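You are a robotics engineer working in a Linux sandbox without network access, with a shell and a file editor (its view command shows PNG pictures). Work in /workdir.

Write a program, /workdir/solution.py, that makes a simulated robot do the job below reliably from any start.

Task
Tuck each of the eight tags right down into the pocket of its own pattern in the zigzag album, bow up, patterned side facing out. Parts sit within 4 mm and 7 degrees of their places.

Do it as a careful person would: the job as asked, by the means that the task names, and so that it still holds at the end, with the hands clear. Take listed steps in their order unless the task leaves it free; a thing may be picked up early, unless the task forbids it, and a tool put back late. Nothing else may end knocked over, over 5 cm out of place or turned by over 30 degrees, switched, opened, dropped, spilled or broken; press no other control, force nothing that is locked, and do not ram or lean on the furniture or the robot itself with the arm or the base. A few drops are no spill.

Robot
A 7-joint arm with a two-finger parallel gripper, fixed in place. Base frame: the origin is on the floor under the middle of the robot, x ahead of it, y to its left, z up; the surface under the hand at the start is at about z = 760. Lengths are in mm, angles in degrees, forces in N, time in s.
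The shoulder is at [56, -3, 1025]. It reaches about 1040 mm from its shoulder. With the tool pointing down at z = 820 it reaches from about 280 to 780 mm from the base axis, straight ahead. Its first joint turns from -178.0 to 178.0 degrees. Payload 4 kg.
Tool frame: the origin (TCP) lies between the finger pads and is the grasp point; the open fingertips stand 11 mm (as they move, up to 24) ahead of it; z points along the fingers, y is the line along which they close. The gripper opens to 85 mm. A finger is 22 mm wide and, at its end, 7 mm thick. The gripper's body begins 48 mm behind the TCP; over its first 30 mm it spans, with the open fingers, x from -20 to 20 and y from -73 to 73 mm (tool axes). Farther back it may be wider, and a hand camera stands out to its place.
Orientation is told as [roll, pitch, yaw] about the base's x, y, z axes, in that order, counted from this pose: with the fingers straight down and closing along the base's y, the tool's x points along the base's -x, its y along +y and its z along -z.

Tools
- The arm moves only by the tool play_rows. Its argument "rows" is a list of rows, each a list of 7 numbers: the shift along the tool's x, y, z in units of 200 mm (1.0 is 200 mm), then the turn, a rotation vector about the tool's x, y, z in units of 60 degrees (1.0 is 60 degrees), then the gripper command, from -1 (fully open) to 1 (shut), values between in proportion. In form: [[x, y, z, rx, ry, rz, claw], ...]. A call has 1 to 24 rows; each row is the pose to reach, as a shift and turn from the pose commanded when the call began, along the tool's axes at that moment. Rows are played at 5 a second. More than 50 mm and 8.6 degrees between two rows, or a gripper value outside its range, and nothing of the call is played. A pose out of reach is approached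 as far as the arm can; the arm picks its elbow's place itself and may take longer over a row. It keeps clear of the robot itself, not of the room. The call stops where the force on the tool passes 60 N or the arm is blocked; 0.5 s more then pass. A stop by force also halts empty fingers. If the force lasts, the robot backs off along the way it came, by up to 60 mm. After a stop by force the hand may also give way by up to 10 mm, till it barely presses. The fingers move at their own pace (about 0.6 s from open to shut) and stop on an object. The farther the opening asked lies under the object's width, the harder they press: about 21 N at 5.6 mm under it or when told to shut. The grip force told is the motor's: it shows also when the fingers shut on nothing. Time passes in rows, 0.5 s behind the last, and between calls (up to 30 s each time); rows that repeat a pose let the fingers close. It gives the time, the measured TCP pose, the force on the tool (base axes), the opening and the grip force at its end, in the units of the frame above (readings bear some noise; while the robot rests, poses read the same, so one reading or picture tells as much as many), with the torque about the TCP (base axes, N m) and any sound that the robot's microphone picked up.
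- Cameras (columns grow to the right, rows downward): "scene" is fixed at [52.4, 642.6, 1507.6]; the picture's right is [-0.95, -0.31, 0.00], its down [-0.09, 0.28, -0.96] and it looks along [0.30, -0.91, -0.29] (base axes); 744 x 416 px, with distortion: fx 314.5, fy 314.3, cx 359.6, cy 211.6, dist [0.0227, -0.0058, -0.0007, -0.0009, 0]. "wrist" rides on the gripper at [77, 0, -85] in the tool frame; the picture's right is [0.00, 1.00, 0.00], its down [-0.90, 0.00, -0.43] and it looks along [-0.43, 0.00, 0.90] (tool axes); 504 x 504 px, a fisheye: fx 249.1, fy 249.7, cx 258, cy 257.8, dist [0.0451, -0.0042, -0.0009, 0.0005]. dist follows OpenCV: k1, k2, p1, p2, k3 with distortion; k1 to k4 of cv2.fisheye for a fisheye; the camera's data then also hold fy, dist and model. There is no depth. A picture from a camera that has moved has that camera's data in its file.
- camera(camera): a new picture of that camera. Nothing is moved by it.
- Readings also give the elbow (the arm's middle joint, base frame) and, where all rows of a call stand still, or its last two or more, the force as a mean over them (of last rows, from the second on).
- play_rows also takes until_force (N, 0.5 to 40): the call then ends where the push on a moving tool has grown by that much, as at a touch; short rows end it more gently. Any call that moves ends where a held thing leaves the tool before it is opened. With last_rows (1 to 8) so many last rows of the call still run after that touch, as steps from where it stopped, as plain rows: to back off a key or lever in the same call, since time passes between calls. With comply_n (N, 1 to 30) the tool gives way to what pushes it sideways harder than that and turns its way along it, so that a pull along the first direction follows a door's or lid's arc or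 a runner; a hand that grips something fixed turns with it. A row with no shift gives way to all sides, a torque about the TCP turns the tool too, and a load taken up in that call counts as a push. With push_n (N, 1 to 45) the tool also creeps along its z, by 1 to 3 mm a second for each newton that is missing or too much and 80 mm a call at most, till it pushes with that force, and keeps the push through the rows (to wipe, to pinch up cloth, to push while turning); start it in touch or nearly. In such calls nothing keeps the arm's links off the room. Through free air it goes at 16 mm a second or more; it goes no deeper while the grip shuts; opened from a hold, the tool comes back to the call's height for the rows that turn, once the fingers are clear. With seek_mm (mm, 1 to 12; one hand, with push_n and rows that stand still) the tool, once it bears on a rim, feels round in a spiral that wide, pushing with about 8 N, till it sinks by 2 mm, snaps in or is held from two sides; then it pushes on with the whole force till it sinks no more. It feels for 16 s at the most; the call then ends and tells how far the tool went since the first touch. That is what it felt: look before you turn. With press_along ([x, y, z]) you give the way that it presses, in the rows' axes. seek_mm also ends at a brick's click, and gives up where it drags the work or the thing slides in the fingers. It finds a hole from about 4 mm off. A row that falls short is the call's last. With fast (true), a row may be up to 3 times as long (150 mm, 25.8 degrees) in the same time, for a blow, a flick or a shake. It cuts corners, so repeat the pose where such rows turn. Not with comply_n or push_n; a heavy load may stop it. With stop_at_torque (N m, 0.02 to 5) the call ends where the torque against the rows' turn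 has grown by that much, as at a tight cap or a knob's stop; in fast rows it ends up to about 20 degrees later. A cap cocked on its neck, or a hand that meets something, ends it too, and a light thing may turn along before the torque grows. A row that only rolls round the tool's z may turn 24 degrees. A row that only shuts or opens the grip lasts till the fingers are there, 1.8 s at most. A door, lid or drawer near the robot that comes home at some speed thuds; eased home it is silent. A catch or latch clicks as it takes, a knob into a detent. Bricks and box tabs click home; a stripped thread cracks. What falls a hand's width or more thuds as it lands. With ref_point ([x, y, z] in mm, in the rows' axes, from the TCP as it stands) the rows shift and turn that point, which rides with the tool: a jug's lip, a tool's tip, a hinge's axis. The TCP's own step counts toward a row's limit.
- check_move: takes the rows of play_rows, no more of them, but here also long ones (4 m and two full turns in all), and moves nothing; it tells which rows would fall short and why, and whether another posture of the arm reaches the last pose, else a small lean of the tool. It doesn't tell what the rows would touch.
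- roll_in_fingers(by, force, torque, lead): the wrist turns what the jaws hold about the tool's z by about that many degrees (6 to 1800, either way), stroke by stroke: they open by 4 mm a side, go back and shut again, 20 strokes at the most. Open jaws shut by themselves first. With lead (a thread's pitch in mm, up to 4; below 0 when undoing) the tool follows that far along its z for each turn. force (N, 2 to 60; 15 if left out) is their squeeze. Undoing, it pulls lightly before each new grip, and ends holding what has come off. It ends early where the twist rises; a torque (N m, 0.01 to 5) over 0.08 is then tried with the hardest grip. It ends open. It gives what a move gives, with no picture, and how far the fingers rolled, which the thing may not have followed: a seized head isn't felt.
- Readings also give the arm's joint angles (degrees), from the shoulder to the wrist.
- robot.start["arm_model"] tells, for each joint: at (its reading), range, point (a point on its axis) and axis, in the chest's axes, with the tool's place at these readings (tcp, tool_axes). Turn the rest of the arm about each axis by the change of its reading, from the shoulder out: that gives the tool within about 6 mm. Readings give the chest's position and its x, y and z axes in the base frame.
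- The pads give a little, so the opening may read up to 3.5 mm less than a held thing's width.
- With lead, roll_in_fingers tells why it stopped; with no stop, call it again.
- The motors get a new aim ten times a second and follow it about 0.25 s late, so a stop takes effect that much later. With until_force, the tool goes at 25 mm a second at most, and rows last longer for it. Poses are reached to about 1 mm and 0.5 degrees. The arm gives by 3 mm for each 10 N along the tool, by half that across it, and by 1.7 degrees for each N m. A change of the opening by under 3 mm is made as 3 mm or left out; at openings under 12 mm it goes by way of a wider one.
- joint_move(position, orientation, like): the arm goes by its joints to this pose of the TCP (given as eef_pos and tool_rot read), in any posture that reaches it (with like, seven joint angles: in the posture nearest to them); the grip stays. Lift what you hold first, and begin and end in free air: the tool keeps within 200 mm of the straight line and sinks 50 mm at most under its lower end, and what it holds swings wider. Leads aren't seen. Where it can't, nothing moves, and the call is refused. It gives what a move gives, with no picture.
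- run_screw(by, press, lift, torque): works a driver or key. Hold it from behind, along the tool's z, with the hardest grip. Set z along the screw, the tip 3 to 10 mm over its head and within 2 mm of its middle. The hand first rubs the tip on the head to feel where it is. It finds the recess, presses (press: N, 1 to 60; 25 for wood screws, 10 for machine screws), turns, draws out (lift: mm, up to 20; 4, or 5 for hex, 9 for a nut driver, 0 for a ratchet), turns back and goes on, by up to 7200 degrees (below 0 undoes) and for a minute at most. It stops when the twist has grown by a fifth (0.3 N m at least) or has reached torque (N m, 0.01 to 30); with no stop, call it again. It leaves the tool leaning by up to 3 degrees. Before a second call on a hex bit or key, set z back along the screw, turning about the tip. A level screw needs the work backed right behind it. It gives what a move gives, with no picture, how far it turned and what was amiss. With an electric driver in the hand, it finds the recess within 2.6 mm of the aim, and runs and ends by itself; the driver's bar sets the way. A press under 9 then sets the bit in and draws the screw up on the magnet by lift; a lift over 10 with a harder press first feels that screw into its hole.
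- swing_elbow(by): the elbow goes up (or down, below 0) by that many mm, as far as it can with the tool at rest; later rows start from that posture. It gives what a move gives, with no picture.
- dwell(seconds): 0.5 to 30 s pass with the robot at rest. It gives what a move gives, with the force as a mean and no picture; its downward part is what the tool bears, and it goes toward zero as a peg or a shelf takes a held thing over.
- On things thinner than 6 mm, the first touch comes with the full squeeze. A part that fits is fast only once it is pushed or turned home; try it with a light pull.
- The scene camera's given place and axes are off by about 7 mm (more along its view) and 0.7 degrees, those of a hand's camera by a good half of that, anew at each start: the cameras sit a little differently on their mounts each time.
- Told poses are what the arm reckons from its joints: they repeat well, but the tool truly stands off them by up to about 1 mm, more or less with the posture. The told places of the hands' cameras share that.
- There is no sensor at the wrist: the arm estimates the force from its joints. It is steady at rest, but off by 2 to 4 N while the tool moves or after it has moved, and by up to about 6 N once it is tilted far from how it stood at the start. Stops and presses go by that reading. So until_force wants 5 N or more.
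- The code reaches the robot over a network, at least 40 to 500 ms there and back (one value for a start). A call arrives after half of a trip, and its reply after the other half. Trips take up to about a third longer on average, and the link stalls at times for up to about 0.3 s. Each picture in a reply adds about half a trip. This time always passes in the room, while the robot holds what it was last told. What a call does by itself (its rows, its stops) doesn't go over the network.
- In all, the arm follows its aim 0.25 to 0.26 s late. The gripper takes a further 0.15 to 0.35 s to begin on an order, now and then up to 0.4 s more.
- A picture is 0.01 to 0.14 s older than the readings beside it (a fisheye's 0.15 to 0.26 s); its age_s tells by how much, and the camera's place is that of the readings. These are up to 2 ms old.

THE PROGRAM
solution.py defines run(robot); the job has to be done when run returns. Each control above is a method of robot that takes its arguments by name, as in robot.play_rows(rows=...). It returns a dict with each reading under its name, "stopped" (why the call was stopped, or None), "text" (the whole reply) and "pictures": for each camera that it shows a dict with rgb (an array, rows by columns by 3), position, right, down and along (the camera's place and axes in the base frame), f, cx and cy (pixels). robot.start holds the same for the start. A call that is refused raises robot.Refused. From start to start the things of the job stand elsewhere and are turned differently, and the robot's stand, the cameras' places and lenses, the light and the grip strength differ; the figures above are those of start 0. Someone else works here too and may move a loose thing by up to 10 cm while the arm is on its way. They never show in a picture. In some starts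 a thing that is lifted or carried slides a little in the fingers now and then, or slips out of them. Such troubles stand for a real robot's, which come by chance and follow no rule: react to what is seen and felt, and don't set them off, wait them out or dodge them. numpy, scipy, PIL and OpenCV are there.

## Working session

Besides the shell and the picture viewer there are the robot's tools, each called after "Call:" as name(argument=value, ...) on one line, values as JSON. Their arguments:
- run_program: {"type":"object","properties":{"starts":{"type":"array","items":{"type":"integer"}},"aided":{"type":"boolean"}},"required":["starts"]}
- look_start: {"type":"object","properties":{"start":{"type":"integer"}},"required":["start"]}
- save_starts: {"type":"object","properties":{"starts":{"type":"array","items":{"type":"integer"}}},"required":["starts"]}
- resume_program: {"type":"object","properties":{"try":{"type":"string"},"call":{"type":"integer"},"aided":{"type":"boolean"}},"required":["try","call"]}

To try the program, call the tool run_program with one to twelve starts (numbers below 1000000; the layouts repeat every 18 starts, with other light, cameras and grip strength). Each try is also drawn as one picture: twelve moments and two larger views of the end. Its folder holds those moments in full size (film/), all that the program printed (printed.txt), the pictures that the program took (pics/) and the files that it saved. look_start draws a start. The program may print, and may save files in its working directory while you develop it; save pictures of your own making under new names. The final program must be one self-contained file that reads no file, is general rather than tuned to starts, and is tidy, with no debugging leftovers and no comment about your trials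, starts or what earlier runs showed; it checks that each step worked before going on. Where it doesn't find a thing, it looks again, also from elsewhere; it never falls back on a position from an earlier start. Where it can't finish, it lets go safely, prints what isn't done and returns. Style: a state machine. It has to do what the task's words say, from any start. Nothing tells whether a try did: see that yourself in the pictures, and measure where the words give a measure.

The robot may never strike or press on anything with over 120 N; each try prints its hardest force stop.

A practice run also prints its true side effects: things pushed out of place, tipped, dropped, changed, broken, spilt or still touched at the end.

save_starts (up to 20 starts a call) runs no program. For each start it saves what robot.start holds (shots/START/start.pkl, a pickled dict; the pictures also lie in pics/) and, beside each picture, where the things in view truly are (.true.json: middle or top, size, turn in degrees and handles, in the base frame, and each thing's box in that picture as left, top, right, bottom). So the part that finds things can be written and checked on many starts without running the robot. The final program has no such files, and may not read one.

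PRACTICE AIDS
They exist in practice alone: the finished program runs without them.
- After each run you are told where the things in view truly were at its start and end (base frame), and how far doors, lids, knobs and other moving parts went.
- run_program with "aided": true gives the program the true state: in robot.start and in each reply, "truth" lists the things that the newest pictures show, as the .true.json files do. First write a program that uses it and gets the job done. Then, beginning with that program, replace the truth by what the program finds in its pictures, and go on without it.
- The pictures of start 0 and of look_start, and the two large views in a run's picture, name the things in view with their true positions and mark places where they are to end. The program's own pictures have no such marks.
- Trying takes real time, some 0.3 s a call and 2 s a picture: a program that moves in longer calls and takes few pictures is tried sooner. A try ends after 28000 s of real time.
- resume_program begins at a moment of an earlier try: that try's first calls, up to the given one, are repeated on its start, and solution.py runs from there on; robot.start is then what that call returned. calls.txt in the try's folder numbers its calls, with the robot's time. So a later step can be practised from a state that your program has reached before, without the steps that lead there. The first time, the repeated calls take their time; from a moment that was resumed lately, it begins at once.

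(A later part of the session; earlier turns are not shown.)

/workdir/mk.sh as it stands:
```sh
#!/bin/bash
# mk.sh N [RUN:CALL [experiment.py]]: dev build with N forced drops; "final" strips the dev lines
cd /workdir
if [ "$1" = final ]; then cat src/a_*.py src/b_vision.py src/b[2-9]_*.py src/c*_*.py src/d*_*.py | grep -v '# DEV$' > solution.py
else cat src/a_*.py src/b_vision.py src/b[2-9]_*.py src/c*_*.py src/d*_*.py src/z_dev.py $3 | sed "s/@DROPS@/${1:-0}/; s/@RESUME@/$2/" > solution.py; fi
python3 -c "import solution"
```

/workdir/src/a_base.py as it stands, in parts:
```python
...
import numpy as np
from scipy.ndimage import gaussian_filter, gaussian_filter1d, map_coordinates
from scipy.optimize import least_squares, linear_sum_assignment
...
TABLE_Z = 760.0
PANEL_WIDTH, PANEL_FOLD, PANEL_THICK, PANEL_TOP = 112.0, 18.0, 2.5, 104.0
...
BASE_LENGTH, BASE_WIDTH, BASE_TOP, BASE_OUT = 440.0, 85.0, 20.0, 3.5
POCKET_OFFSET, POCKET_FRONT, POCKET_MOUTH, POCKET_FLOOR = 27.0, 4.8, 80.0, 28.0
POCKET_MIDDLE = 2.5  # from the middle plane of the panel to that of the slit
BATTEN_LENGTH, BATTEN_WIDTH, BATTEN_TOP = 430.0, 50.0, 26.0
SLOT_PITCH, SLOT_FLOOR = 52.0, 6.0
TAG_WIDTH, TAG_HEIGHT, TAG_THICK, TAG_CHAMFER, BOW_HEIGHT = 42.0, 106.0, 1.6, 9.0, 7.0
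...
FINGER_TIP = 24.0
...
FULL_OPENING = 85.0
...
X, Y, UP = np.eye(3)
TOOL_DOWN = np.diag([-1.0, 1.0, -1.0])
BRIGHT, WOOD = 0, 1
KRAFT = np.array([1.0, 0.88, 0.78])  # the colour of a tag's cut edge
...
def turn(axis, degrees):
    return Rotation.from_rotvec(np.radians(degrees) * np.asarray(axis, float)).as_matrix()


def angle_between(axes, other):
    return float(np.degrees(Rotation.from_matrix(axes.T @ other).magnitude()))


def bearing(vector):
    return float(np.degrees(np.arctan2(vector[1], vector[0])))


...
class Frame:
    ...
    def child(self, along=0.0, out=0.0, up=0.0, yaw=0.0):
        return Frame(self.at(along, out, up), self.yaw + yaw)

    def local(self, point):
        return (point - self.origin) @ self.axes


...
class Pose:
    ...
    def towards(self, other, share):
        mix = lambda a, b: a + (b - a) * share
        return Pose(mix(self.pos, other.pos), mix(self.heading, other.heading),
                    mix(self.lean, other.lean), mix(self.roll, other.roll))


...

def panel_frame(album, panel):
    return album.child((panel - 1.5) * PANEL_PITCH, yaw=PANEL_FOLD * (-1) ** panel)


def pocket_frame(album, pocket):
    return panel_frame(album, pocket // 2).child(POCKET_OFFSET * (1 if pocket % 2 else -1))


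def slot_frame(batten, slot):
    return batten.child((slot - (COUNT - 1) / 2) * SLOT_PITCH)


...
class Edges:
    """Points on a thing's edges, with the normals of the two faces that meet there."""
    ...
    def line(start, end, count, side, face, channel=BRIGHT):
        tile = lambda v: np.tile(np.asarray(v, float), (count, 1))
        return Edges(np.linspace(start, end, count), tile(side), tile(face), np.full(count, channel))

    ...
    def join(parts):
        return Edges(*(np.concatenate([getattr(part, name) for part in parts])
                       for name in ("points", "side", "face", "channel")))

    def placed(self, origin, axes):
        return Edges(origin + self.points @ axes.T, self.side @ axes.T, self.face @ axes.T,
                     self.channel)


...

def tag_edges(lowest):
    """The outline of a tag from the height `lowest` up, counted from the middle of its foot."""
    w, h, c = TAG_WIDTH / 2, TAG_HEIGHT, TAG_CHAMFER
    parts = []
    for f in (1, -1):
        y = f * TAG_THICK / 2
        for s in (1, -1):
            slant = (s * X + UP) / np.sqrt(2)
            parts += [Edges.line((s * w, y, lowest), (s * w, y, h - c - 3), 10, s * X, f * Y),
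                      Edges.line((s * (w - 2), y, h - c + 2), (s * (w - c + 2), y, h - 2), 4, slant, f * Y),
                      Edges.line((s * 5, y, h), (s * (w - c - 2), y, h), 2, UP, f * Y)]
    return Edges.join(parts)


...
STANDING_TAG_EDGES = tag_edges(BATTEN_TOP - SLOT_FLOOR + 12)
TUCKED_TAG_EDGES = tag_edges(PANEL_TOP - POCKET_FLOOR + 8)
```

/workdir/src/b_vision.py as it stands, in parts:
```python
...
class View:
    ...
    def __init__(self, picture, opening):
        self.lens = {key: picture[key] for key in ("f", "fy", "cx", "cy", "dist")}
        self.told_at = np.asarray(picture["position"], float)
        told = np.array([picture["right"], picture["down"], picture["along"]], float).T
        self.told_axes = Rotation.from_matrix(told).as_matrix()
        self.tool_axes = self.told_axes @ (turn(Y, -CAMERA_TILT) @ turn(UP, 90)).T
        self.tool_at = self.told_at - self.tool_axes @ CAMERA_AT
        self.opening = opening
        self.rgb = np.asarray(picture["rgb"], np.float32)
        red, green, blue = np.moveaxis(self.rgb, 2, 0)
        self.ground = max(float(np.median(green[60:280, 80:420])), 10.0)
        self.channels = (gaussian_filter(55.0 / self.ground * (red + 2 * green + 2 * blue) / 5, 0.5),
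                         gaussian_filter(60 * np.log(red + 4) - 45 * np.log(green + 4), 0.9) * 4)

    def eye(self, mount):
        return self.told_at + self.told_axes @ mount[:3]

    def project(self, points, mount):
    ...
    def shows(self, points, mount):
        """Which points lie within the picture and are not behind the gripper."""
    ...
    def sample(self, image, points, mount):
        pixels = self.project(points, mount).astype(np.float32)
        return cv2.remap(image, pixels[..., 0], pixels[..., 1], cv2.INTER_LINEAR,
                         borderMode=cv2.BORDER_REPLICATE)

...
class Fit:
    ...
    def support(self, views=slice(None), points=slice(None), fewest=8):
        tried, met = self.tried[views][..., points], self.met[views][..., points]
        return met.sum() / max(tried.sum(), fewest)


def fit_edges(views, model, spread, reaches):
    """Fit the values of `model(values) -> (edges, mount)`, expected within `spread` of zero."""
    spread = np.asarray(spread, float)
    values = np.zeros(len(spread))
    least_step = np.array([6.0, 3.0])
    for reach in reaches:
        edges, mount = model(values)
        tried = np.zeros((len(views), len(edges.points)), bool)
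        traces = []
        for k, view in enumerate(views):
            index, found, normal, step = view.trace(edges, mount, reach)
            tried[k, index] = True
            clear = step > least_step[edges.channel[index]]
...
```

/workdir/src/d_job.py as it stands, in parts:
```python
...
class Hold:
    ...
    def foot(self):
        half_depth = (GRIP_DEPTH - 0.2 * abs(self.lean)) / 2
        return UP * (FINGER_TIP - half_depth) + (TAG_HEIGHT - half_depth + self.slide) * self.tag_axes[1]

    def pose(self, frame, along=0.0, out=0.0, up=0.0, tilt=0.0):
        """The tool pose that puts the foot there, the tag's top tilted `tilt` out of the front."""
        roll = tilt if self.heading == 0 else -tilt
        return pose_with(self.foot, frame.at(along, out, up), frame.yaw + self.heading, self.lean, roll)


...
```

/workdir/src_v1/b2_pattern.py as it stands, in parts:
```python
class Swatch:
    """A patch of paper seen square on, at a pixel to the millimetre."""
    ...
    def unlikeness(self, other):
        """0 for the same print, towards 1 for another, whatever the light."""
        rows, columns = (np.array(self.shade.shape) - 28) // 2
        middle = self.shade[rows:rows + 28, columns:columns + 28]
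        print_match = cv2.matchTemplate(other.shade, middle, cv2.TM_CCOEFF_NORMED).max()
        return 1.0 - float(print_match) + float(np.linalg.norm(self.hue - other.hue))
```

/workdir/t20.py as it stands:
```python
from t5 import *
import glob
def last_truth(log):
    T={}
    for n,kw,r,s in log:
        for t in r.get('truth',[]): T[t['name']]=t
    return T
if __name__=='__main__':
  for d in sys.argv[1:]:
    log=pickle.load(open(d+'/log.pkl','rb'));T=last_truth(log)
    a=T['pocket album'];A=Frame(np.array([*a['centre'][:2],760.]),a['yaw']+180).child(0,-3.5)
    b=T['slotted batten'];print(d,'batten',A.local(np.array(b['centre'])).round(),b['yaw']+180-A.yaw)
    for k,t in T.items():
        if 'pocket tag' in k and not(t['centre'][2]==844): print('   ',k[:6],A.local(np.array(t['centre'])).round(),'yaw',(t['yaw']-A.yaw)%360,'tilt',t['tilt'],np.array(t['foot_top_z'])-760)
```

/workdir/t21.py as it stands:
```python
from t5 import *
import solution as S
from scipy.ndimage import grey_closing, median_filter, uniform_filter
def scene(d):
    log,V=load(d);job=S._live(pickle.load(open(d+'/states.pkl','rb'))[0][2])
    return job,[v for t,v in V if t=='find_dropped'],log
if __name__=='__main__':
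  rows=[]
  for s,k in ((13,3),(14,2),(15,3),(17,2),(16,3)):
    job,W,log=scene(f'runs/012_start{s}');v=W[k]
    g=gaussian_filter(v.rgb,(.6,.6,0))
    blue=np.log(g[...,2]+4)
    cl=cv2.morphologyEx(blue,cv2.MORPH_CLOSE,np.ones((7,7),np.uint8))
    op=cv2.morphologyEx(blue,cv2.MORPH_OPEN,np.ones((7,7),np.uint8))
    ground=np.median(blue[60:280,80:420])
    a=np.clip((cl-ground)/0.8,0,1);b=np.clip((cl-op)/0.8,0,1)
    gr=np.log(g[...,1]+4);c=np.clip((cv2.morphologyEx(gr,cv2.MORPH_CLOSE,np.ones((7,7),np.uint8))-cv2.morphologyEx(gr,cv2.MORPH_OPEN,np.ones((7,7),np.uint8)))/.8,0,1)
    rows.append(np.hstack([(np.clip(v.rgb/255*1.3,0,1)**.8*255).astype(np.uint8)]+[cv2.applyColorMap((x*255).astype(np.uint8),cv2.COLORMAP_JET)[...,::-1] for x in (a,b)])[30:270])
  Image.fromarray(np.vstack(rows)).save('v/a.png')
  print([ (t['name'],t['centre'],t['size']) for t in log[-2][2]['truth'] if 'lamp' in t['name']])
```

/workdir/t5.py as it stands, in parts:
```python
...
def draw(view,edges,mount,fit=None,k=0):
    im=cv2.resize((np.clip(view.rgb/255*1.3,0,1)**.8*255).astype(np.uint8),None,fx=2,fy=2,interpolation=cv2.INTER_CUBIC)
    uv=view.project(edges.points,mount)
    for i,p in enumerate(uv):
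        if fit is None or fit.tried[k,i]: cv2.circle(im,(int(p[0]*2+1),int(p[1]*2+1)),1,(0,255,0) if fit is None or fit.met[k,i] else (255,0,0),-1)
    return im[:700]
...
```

View /workdir/v/a.png

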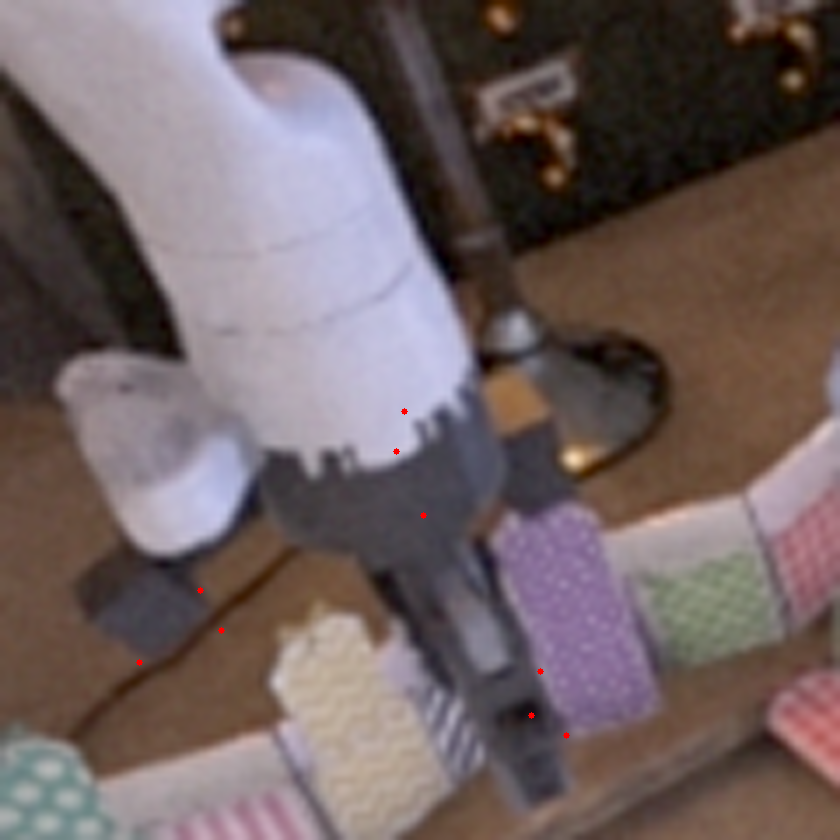

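```bash
cd /workdir && python3 - <<'E'
def sub(f,a,b):
    s=open(f).read(); assert s.count(a)==1,(f,a,s.count(a)); open(f,'w').write(s.replace(a,b))
f='src/a_base.py'
sub(f,"BRIGHT, WOOD = 0, 1","BRIGHT, WOOD, PAPER = 0, 1, 2")
sub(f,'''def tag_edges(lowest):
    """The outline of a tag from the height `lowest` up, counted from the middle of its foot."""''','''def tag_edges(lowest, channel=BRIGHT):
    """The outline of a tag from the height `lowest` up, counted from the middle of its foot."""''')
sub(f,'''            parts += [Edges.line((s * w, y, lowest), (s * w, y, h - c - 3), 10, s * X, f * Y),
                      Edges.line((s * (w - 2), y, h - c + 2), (s * (w - c + 2), y, h - 2), 4, slant, f * Y),
                      Edges.line((s * 5, y, h), (s * (w - c - 2), y, h), 2, UP, f * Y)]
    return Edges.join(parts)
''','''            parts += [((s * w, y, max(lowest, 5)), (s * w, y, h - c - 3), 10, s * X, f * Y),
                      ((s * (w - 2), y, h - c + 2), (s * (w - c + 2), y, h - 2), 4, slant, f * Y),
                      ((s * 5, y, h), (s * (w - c - 2), y, h), 2, UP, f * Y)]
            if lowest == 0:
                parts.append(((s * 5, y, 0), (s * (w - 4), y, 0), 4, -UP, f * Y))
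    return Edges.join([Edges.line(*part, channel) for part in parts])
''')
sub(f,"TUCKED_TAG_EDGES = tag_edges(PANEL_TOP - POCKET_FLOOR + 8)\n","TUCKED_TAG_EDGES = tag_edges(PANEL_TOP - POCKET_FLOOR + 8)\nLOOSE_TAG_EDGES = tag_edges(0, PAPER)\n")
f='src/b_vision.py'
sub(f,'''                         gaussian_filter(60 * np.log(red + 4) - 45 * np.log(green + 4), 0.9) * 4)
''','''                         gaussian_filter(60 * np.log(red + 4) - 45 * np.log(green + 4), 0.9) * 4,
                         cv2.morphologyEx(60 * np.log(gaussian_filter(blue, 0.6) + 4), cv2.MORPH_CLOSE,
                                          cv2.getStructuringElement(cv2.MORPH_ELLIPSE, (9, 9))))
''')
sub(f,"np.array([6.0, 3.0])","np.array([6.0, 3.0, 4.0])")
E
cat > src/b4_table.py <<'E'


# ---------------------------------------------------------------- tags that have fallen

@dataclass(frozen=True)
class Box:
    frame: Frame
    length: float
    width: float
    top: float

    def surface(self):
        """Points all over the box."""
        spans = ((-self.length / 2, self.length / 2, 9), (-self.width / 2, self.width / 2, 2), (0, self.top, 4))
        return self.frame.origin + grid(*(np.linspace(*span) for span in spans)) @ self.frame.axes.T


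@dataclass(frozen=True)
class Stray:
    """A loose tag: the middle of its foot and its axes (across, out of the seen face, to the bow)."""
    foot: np.ndarray
    axes: np.ndarray
    pocket: int = -1
    shows_print: bool = True

    def at(self, across=0.0, up=TAG_HEIGHT / 2):
        return self.foot + across * self.axes[:, 0] + up * self.axes[:, 2]

    @property
    def slope(self):
        return float(np.degrees(np.arccos(np.clip(self.axes[2, 1], -1, 1))))

    @property
    def corners(self):
        return np.array([self.at(s * TAG_WIDTH / 2, up) for up in (0, TAG_HEIGHT) for s in (-1, 1)])

    def reversed(self):
        return replace(self, foot=self.at(up=TAG_HEIGHT), axes=self.axes * (-1, 1, -1))


class Table:
    """The heights of what stands on the table. `rim` is its front edge, y pointing off it."""

    HALF = 900

    def __init__(self, rim, low, tall):
        self.rim, self.tall = rim, tall
        self.heights = np.zeros((2 * self.HALF, 2 * self.HALF), np.float32)
        self.heights[self.HALF:] = -TABLE_Z
        for box in sorted(low + tall, key=lambda box: box.top):
            cv2.fillConvexPoly(self.heights, cv2.convexHull(self.cells(box.surface())), float(box.top))
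        self.padded = cv2.dilate(self.heights, cv2.getStructuringElement(cv2.MORPH_ELLIPSE, (7, 7)))

    def cells(self, points):
        cells = np.rint(self.rim.local(points)[..., :2]).astype(np.int32) + self.HALF
        return np.clip(cells, 0, 2 * self.HALF - 1)

    def height(self, points, padded=False):
        column, row = np.moveaxis(self.cells(points), -1, 0)
        return self.rim.origin[2] + (self.padded if padded else self.heights)[row, column]

    def clears(self, poses, opening):
        """Whether the hand passes through the poses without touching anything."""
        hand = hand_points(opening)
        passed = [a.towards(b, share) for a, b in zip(poses, poses[1:]) for share in np.linspace(0, 1, 8)]
        clouds = (pose.pos + hand @ pose.axes.T for pose in passed or poses)
        return all((cloud[:, 2] > self.height(cloud, padded=True) + 1.0).all() for cloud in clouds)

    def paper(self, view, mount):
        """Per pixel: 1 on loose paper, -1 on table and wood, 0 on the album and off the table."""
        paper = view.channels[PAPER]
        ground = cv2.resize(median_filter(paper[::8, ::8], 17), paper.shape[::-1])
        evidence = np.clip((paper - ground - 20) / 12, -1, 1)
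        known = np.zeros(paper.shape, np.uint8)
        for box in self.tall:
            cv2.fillConvexPoly(known, cv2.convexHull(np.rint(view.project(box.surface(), mount)).astype(np.int32)), 1)
        beyond = self.rim.origin + grid(np.arange(-500, 500, 1.5), np.arange(0, 200, 1.5), [0]) @ self.rim.axes.T
        column, row = np.clip(np.rint(view.project(beyond, mount)), 0, len(paper) - 1).astype(int).T
        known[row, column] = 1
        return evidence * (cv2.dilate(known, np.ones((7, 7), np.uint8)) == 0)

    def resting_places(self, near, radius):
        """All ways in which a tag can rest with one edge down: their middles and their axes."""
        steps = np.arange(-radius, radius, 7.0)
        spots = near + grid(steps, steps, [0]) @ self.rim.axes.T
        spots[:, 2] = self.height(spots)
        spots = spots[np.abs(spots[:, 2] - self.rim.origin[2]) < BATTEN_TOP + 1]
        middles, axes = [], []
        for width, length in ((TAG_WIDTH, TAG_HEIGHT), (TAG_HEIGHT, TAG_WIDTH)):
            behind = np.arange(0.0, length, 4.0)
            for yaw in np.arange(0.0, 360.0, 9.0):
                along, front, _ = turn(UP, self.rim.yaw + yaw).T
                under = np.max([self.height(spots[:, None] + side * along - behind[:, None] * front)
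                                for side in (-0.45 * width, 0.0, 0.45 * width)], 0) - spots[:, 2:]
                slope = np.minimum(np.arctan2(under.clip(0), behind), np.arccos(behind / length)).max(1)
                cos, sin = (f(slope[under[:, 0] < 1])[:, None] for f in (np.cos, np.sin))
                upward, face = sin * UP - cos * front, cos * UP + sin * front
                across = np.broadcast_to(along, face.shape)
                middles.append(spots[under[:, 0] < 1] + upward * length / 2 + face * TAG_THICK / 2)
                axes.append(np.stack([across, face, upward] if length > width else [-upward, face, across], -1))
        return np.concatenate(middles), np.concatenate(axes)

    def search(self, views, mount, near, radius, count):
        """The resting places that cover the most paper in the views, each another tag."""
        middles, axes = self.resting_places(near, radius)
        maps = [self.paper(view, mount) for view in views]

        def cover(middles, axes, spots):
            points = middles[:, None] + np.einsum("nij,kj->nki", axes, spots)
            total = np.zeros(len(middles))
            for view, evidence in zip(views, maps):
                to_eye = view.eye(mount) - middles
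                facing = np.abs((to_eye * axes[:, :, 1]).sum(1)) / np.linalg.norm(to_eye, axis=1)
                total += facing * (view.sample(evidence, points, mount) * view.shows(points, mount)).mean(1)
            return total / len(views)

        rough = np.concatenate([cover(middles[i:i + 30000], axes[i:i + 30000], grid([0], [0], [-36, 0, 36]))
                                for i in range(0, len(middles), 30000)])
        likely = np.argsort(-rough)[:12000]
        middles, axes = middles[likely], axes[likely]
        found = []
        for _ in range(count):
            score = cover(middles, axes, grid(np.linspace(-18, 18, 4), [0], np.linspace(-49, 49, 9)))
            best = score.argmax()
            print('search', round(score[best], 3))  # DEV
            if score[best] < 0.03:
                break
            found.append(fit_stray(views, mount, Stray(middles[best] - axes[best][:, 2] * TAG_HEIGHT / 2, axes[best])))
            for view, evidence in zip(views, maps):
                outline = cv2.convexHull(np.rint(view.project(found[-1].corners, mount)).astype(np.int32))
                cv2.fillConvexPoly(evidence, outline, 0.0)
        return found


def fit_stray(views, mount, guess):
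    """Fit a loose tag's outline, with its bow at either end; its lowest edge keeps its height."""
    corners = guess.corners
    pivot = corners[np.argsort(corners[:, 2])[:2]].mean(0) if guess.slope > 3 else guess.at()
    flat = guess.slope < 3 and pivot[2] < TABLE_Z + 5
    spread = (8, 8, 0.2, 0.3, 0.3, 8) if flat and len(views) < 4 else (8, 8, 1.5, 5, 5, 8)

    def moved(stray, values):
        twist = turn(values[3:], 1.0)
        return Stray(pivot + values[:3] + twist @ (stray.foot - pivot), twist @ stray.axes)

    def fitted(stray):
        def model(values):
            tag = moved(stray, values)
            return LOOSE_TAG_EDGES.placed(tag.foot, tag.axes), mount

        fit = fit_edges(views, model, spread, (10, 7, 5, 3, 2.5))
        print('  stray fit', round(fit.support(), 2), np.round(fit.values, 1))  # DEV
        return fit.support(), moved(stray, fit.values)

    return max(map(fitted, (guess, guess.reversed())), key=lambda result: result[0])[1]


def find_rim(views, mount, album, batten):
    """The table's front edge: the strongest straight step that all views see at the same place."""
    alongs, outs = np.arange(-320.0, 321.0, 8.0), np.arange(100.0, 460.0)
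    best = (0.0, None)
    for slant in np.arange(-15.0, 15.1, 0.75):
        frame = album.child(yaw=slant)
        points = frame.origin + grid(alongs, outs, [0]).reshape(len(alongs), -1, 3) @ frame.axes.T
        steps = []
        for view in views:
            seen = view.shows(points, mount) & (batten.local(points)[..., 1] > BATTEN_WIDTH / 2 + 8)
            slope = gaussian_filter1d(np.log(view.sample(view.rgb, points, mount) + 4), 2.0, axis=1, order=1)
            step = (np.linalg.norm(slope, axis=2).clip(0, 0.12) * seen).sum(0) / np.maximum(seen.sum(0), 25)
            steps.append(step)
        agreed = np.min(steps, 0)
        if agreed.max() > best[0]:
            best = (agreed.max(), frame.child(out=outs[agreed.argmax()]))
    print('rim', round(best[0], 3), album.local(best[1].origin), best[1].yaw - album.yaw)  # DEV
    return best[1] if best[0] > 0.035 else None
E
python3 - <<'E'
def sub(f,a,b):
    s=open(f).read(); assert s.count(a)==1,(f,a,s.count(a)); open(f,'w').write(s.replace(a,b))
f='/workdir/src/a_base.py'
sub(f,"gaussian_filter1d, map_coordinates","gaussian_filter1d, map_coordinates, median_filter")
sub(f,"def angle_between(",'''def grid(xs, ys, zs):
    return np.stack(np.meshgrid(xs, ys, zs, indexing="ij"), -1).reshape(-1, 3).astype(float)


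def angle_between(''')
sub(f,"def panel_frame(",'''def fingertip(opening):
    """How far ahead of the tool's origin the fingertips stand."""
    return FINGER_TIP - 13.0 * (opening / FULL_OPENING) ** 2.6


def hand_points(opening):
    """Points that fill the fingers, the gripper, the cameras and the wrist, in the tool frame."""
    gap, tip = opening / 2, fingertip(opening)
    knuckle = 64 + 0.1 * opening
    blocks = [(-11, 11, gap, gap + 7, tip - 22, tip), (-11, 11, gap, gap + 12, tip - 37, tip - 22),
              (-18, 18, gap, min(gap + 38, knuckle), -48, tip - 37), (-20, 20, 0, knuckle, -90, -48),
              (-40, 40, 0, 45, -140, -78), (55, 98, 0, 18, -120, -76), (-47, 92, 0, 47, -185, -130),
              (-50, 50, 0, 50, -340, -185)]
    span = lambda low, high: np.linspace(low, high, int((high - low) / 7) + 2)
    half = np.concatenate([grid(span(*b[:2]), span(*b[2:4]), span(*b[4:])) for b in blocks])
    return np.concatenate([half, half * (1, -1, 1)])


def panel_frame(''')
E
cat > src/d2_stray.py <<'E'


def surroundings(self):
    low = [Box(self.album.child(out=BASE_OUT), BASE_LENGTH, BASE_WIDTH, BASE_TOP),
           Box(self.batten, BATTEN_LENGTH, BATTEN_WIDTH, BATTEN_TOP)]
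    tall = [Box(panel_frame(self.album, panel).child(out=1.8), PANEL_WIDTH, 6.0, PANEL_TOP) for panel in range(4)]
    tall += [Box(pocket_frame(self.album, pocket).child(out=POCKET_MIDDLE), TAG_WIDTH, 2.0,
                 POCKET_FLOOR + TAG_HEIGHT + BOW_HEIGHT) for pocket in self.tucked]
    tall += [Box(slot_frame(self.batten, tag.slot), TAG_WIDTH, 12.0, SLOT_FLOOR + TAG_HEIGHT + BOW_HEIGHT)
             for tag in self.tags]
    return Table(self.rim, low, tall)
E
./mk.sh 0; cat > t22.py <<'E'
from t21 import *
from t20 import last_truth
ims=[]
for s in sys.argv[1:]:
    job,W,log=scene(f'runs/012_start{s}');A=job.album;T=last_truth(log)
    t0=time.time();job.rim=find_rim(W[1::2],job.mount,A,job.batten);t1=time.time()
    tb=surroundings(job);F=tb.search(W,job.mount,A.at(0,100),340,5);print('times',round(t1-t0,1),round(time.time()-t1,1))
    for st in F:
        c=st.at(0,56.5);k,t=min([(k,t) for k,t in T.items() if 'pocket tag' in k],key=lambda x:np.linalg.norm(x[1]['centre']-c))
        v=max(W,key=lambda v:(v.eye(job.mount)-c)@st.axes[:,1]/np.linalg.norm(v.eye(job.mount)-c)**2)
        sw=Swatch(v,job.mount,st.foot,st.axes,17,(20,88));un=[sw.unlikeness(p) for p in job.prints]
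        print('>',k[:6],'err',(c-t['centre']).round(1),'slope',round(st.slope),'tilt',round(np.degrees(np.arccos(st.axes[2,2]))),t['tilt'],'yaw',round((bearing(st.axes[:,0])-t['yaw']+90)%180-90),'face',round(sw.contrast,3),np.argmin(un),round(min(un),2))
    im=draw(W[2],Edges.join([LOOSE_TAG_EDGES.placed(st.foot,st.axes) for st in F]),job.mount)
    ims.append(im[100:620])
Image.fromarray(np.vstack([np.hstack(ims[i:i+2]) for i in range(0,len(ims),2)])).save('v/a.png')
E
python3 t22.py 12 13 14 15 16 17 | grep -v "stray fit" | awk '/^search/{printf "%s ",$2;next}{print}'
```

```text
rim 0.073 [ -3.44 262.98   0.  ] 0.75
0.717 0.687 0.611 0.123 0.039 times 0.5 4.9
> blue p err [-0.3  2.3  2. ] slope 1 tilt 91 90 yaw -2 face 0.147 0 0.14
> purple err [ 0.7 -2.7  2.2] slope 12 tilt 79 78 yaw 0 face 0.097 3 0.23
> teal p err [ 1.6 -2.1  2.1] slope 12 tilt 79 78 yaw 1 face 0.177 7 0.13
> green  err [-2.5 -1.3  0.9] slope 1 tilt 90 90 yaw 0 face 0.147 0 0.13
> teal p err [ 1.6 -2.1  2.1] slope 12 tilt 79 78 yaw 1 face 0.177 7 0.13
rim 0.094 [  0. 260.   0.] 0.0
0.843 0.793 0.396 0.031 0.002 times 0.5 4.6
> pink p err [ 0.6 -1.6  0.8] slope 0 tilt 90 90 yaw 0 face 0.123 6 0.08
> red po err [ 1.  -0.9  2. ] slope 10 tilt 81 80 yaw 0 face 0.166 1 0.11
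> green  err [-0.2 -2.9  0.5] slope 15 tilt 77 77 yaw 0 face 0.145 2 0.11
> purple err [-1.1 -0.1 -0.4] slope 73 tilt 17 16 yaw -1 face 0.256 3 0.8
rim 0.072 [ -0. 261.   0.] 0.0
0.811 0.603 0.47 0.025 times 0.5 4.5
> blue p err [-0.3  0.2  2. ] slope 3 tilt 92 93 yaw 0 face 0.008 4 0.92
> yellow err [-0.5 -0.9  1.8] slope 12 tilt 78 78 yaw 0 face 0.119 5 0.26
> green  err [-1.1 -1.7  0.8] slope 13 tilt 103 102 yaw 0 face 0.052 3 0.86
rim 0.077 [  0. 261.   0.] 0.0
0.524 0.392 0.178 0.03 times 0.6 4.5
> purple err [-0.9 -1.6  2. ] slope 15 tilt 76 75 yaw 0 face 0.096 3 0.35
> blue p err [-2.2  0.6  1.8] slope 52 tilt 90 90 yaw 0 face 0.136 3 0.85
> black  err [-16.5 -30.5  -9. ] slope 61 tilt 92 30 yaw 88 face 0.472 1 0.88
rim 0.076 [ -3.47 264.98   0.  ] 0.75
0.7 0.482 0.42 0.147 0.059 times 0.6 5.7
> black  err [ -8.5  18.5 -14.9] slope 18 tilt 101 105 yaw 65 face 0.341 4 0.92
> red po err [-1.1 -0.7 -0.4] slope 29 tilt 86 84 yaw 1 face 0.157 1 0.12
> green  err [ 0.9 -1.2  2.3] slope 12 tilt 78 78 yaw 0 face 0.141 2 0.12
> purple err [-0.5 -0.   0.2] slope 18 tilt 72 73 yaw 0 face 0.095 3 0.28
> black  err [ -8.5  18.5 -14.9] slope 18 tilt 101 105 yaw 65 face 0.341 4 0.92
rim 0.073 [  0. 260.   0.] 0.0
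0.415 0.377 0.112 0.068 0.007 times 0.6 5.7
> black  err [0.1 0.2 1.5] slope 2 tilt 89 90 yaw 0 face 0.503 4 0.08
> red po err [-2.9  4.  -4.9] slope 53 tilt 37 31 yaw -4 face 0.197 1 0.17
> yellow err [ 1.2 -0.8  0.7] slope 67 tilt 23 22 yaw 0 face 0.11 5 0.3
> blue p err [-1.3 -8.5 -1.5] slope 45 tilt 86 90 yaw 4 face 0.214 0 0.35
```

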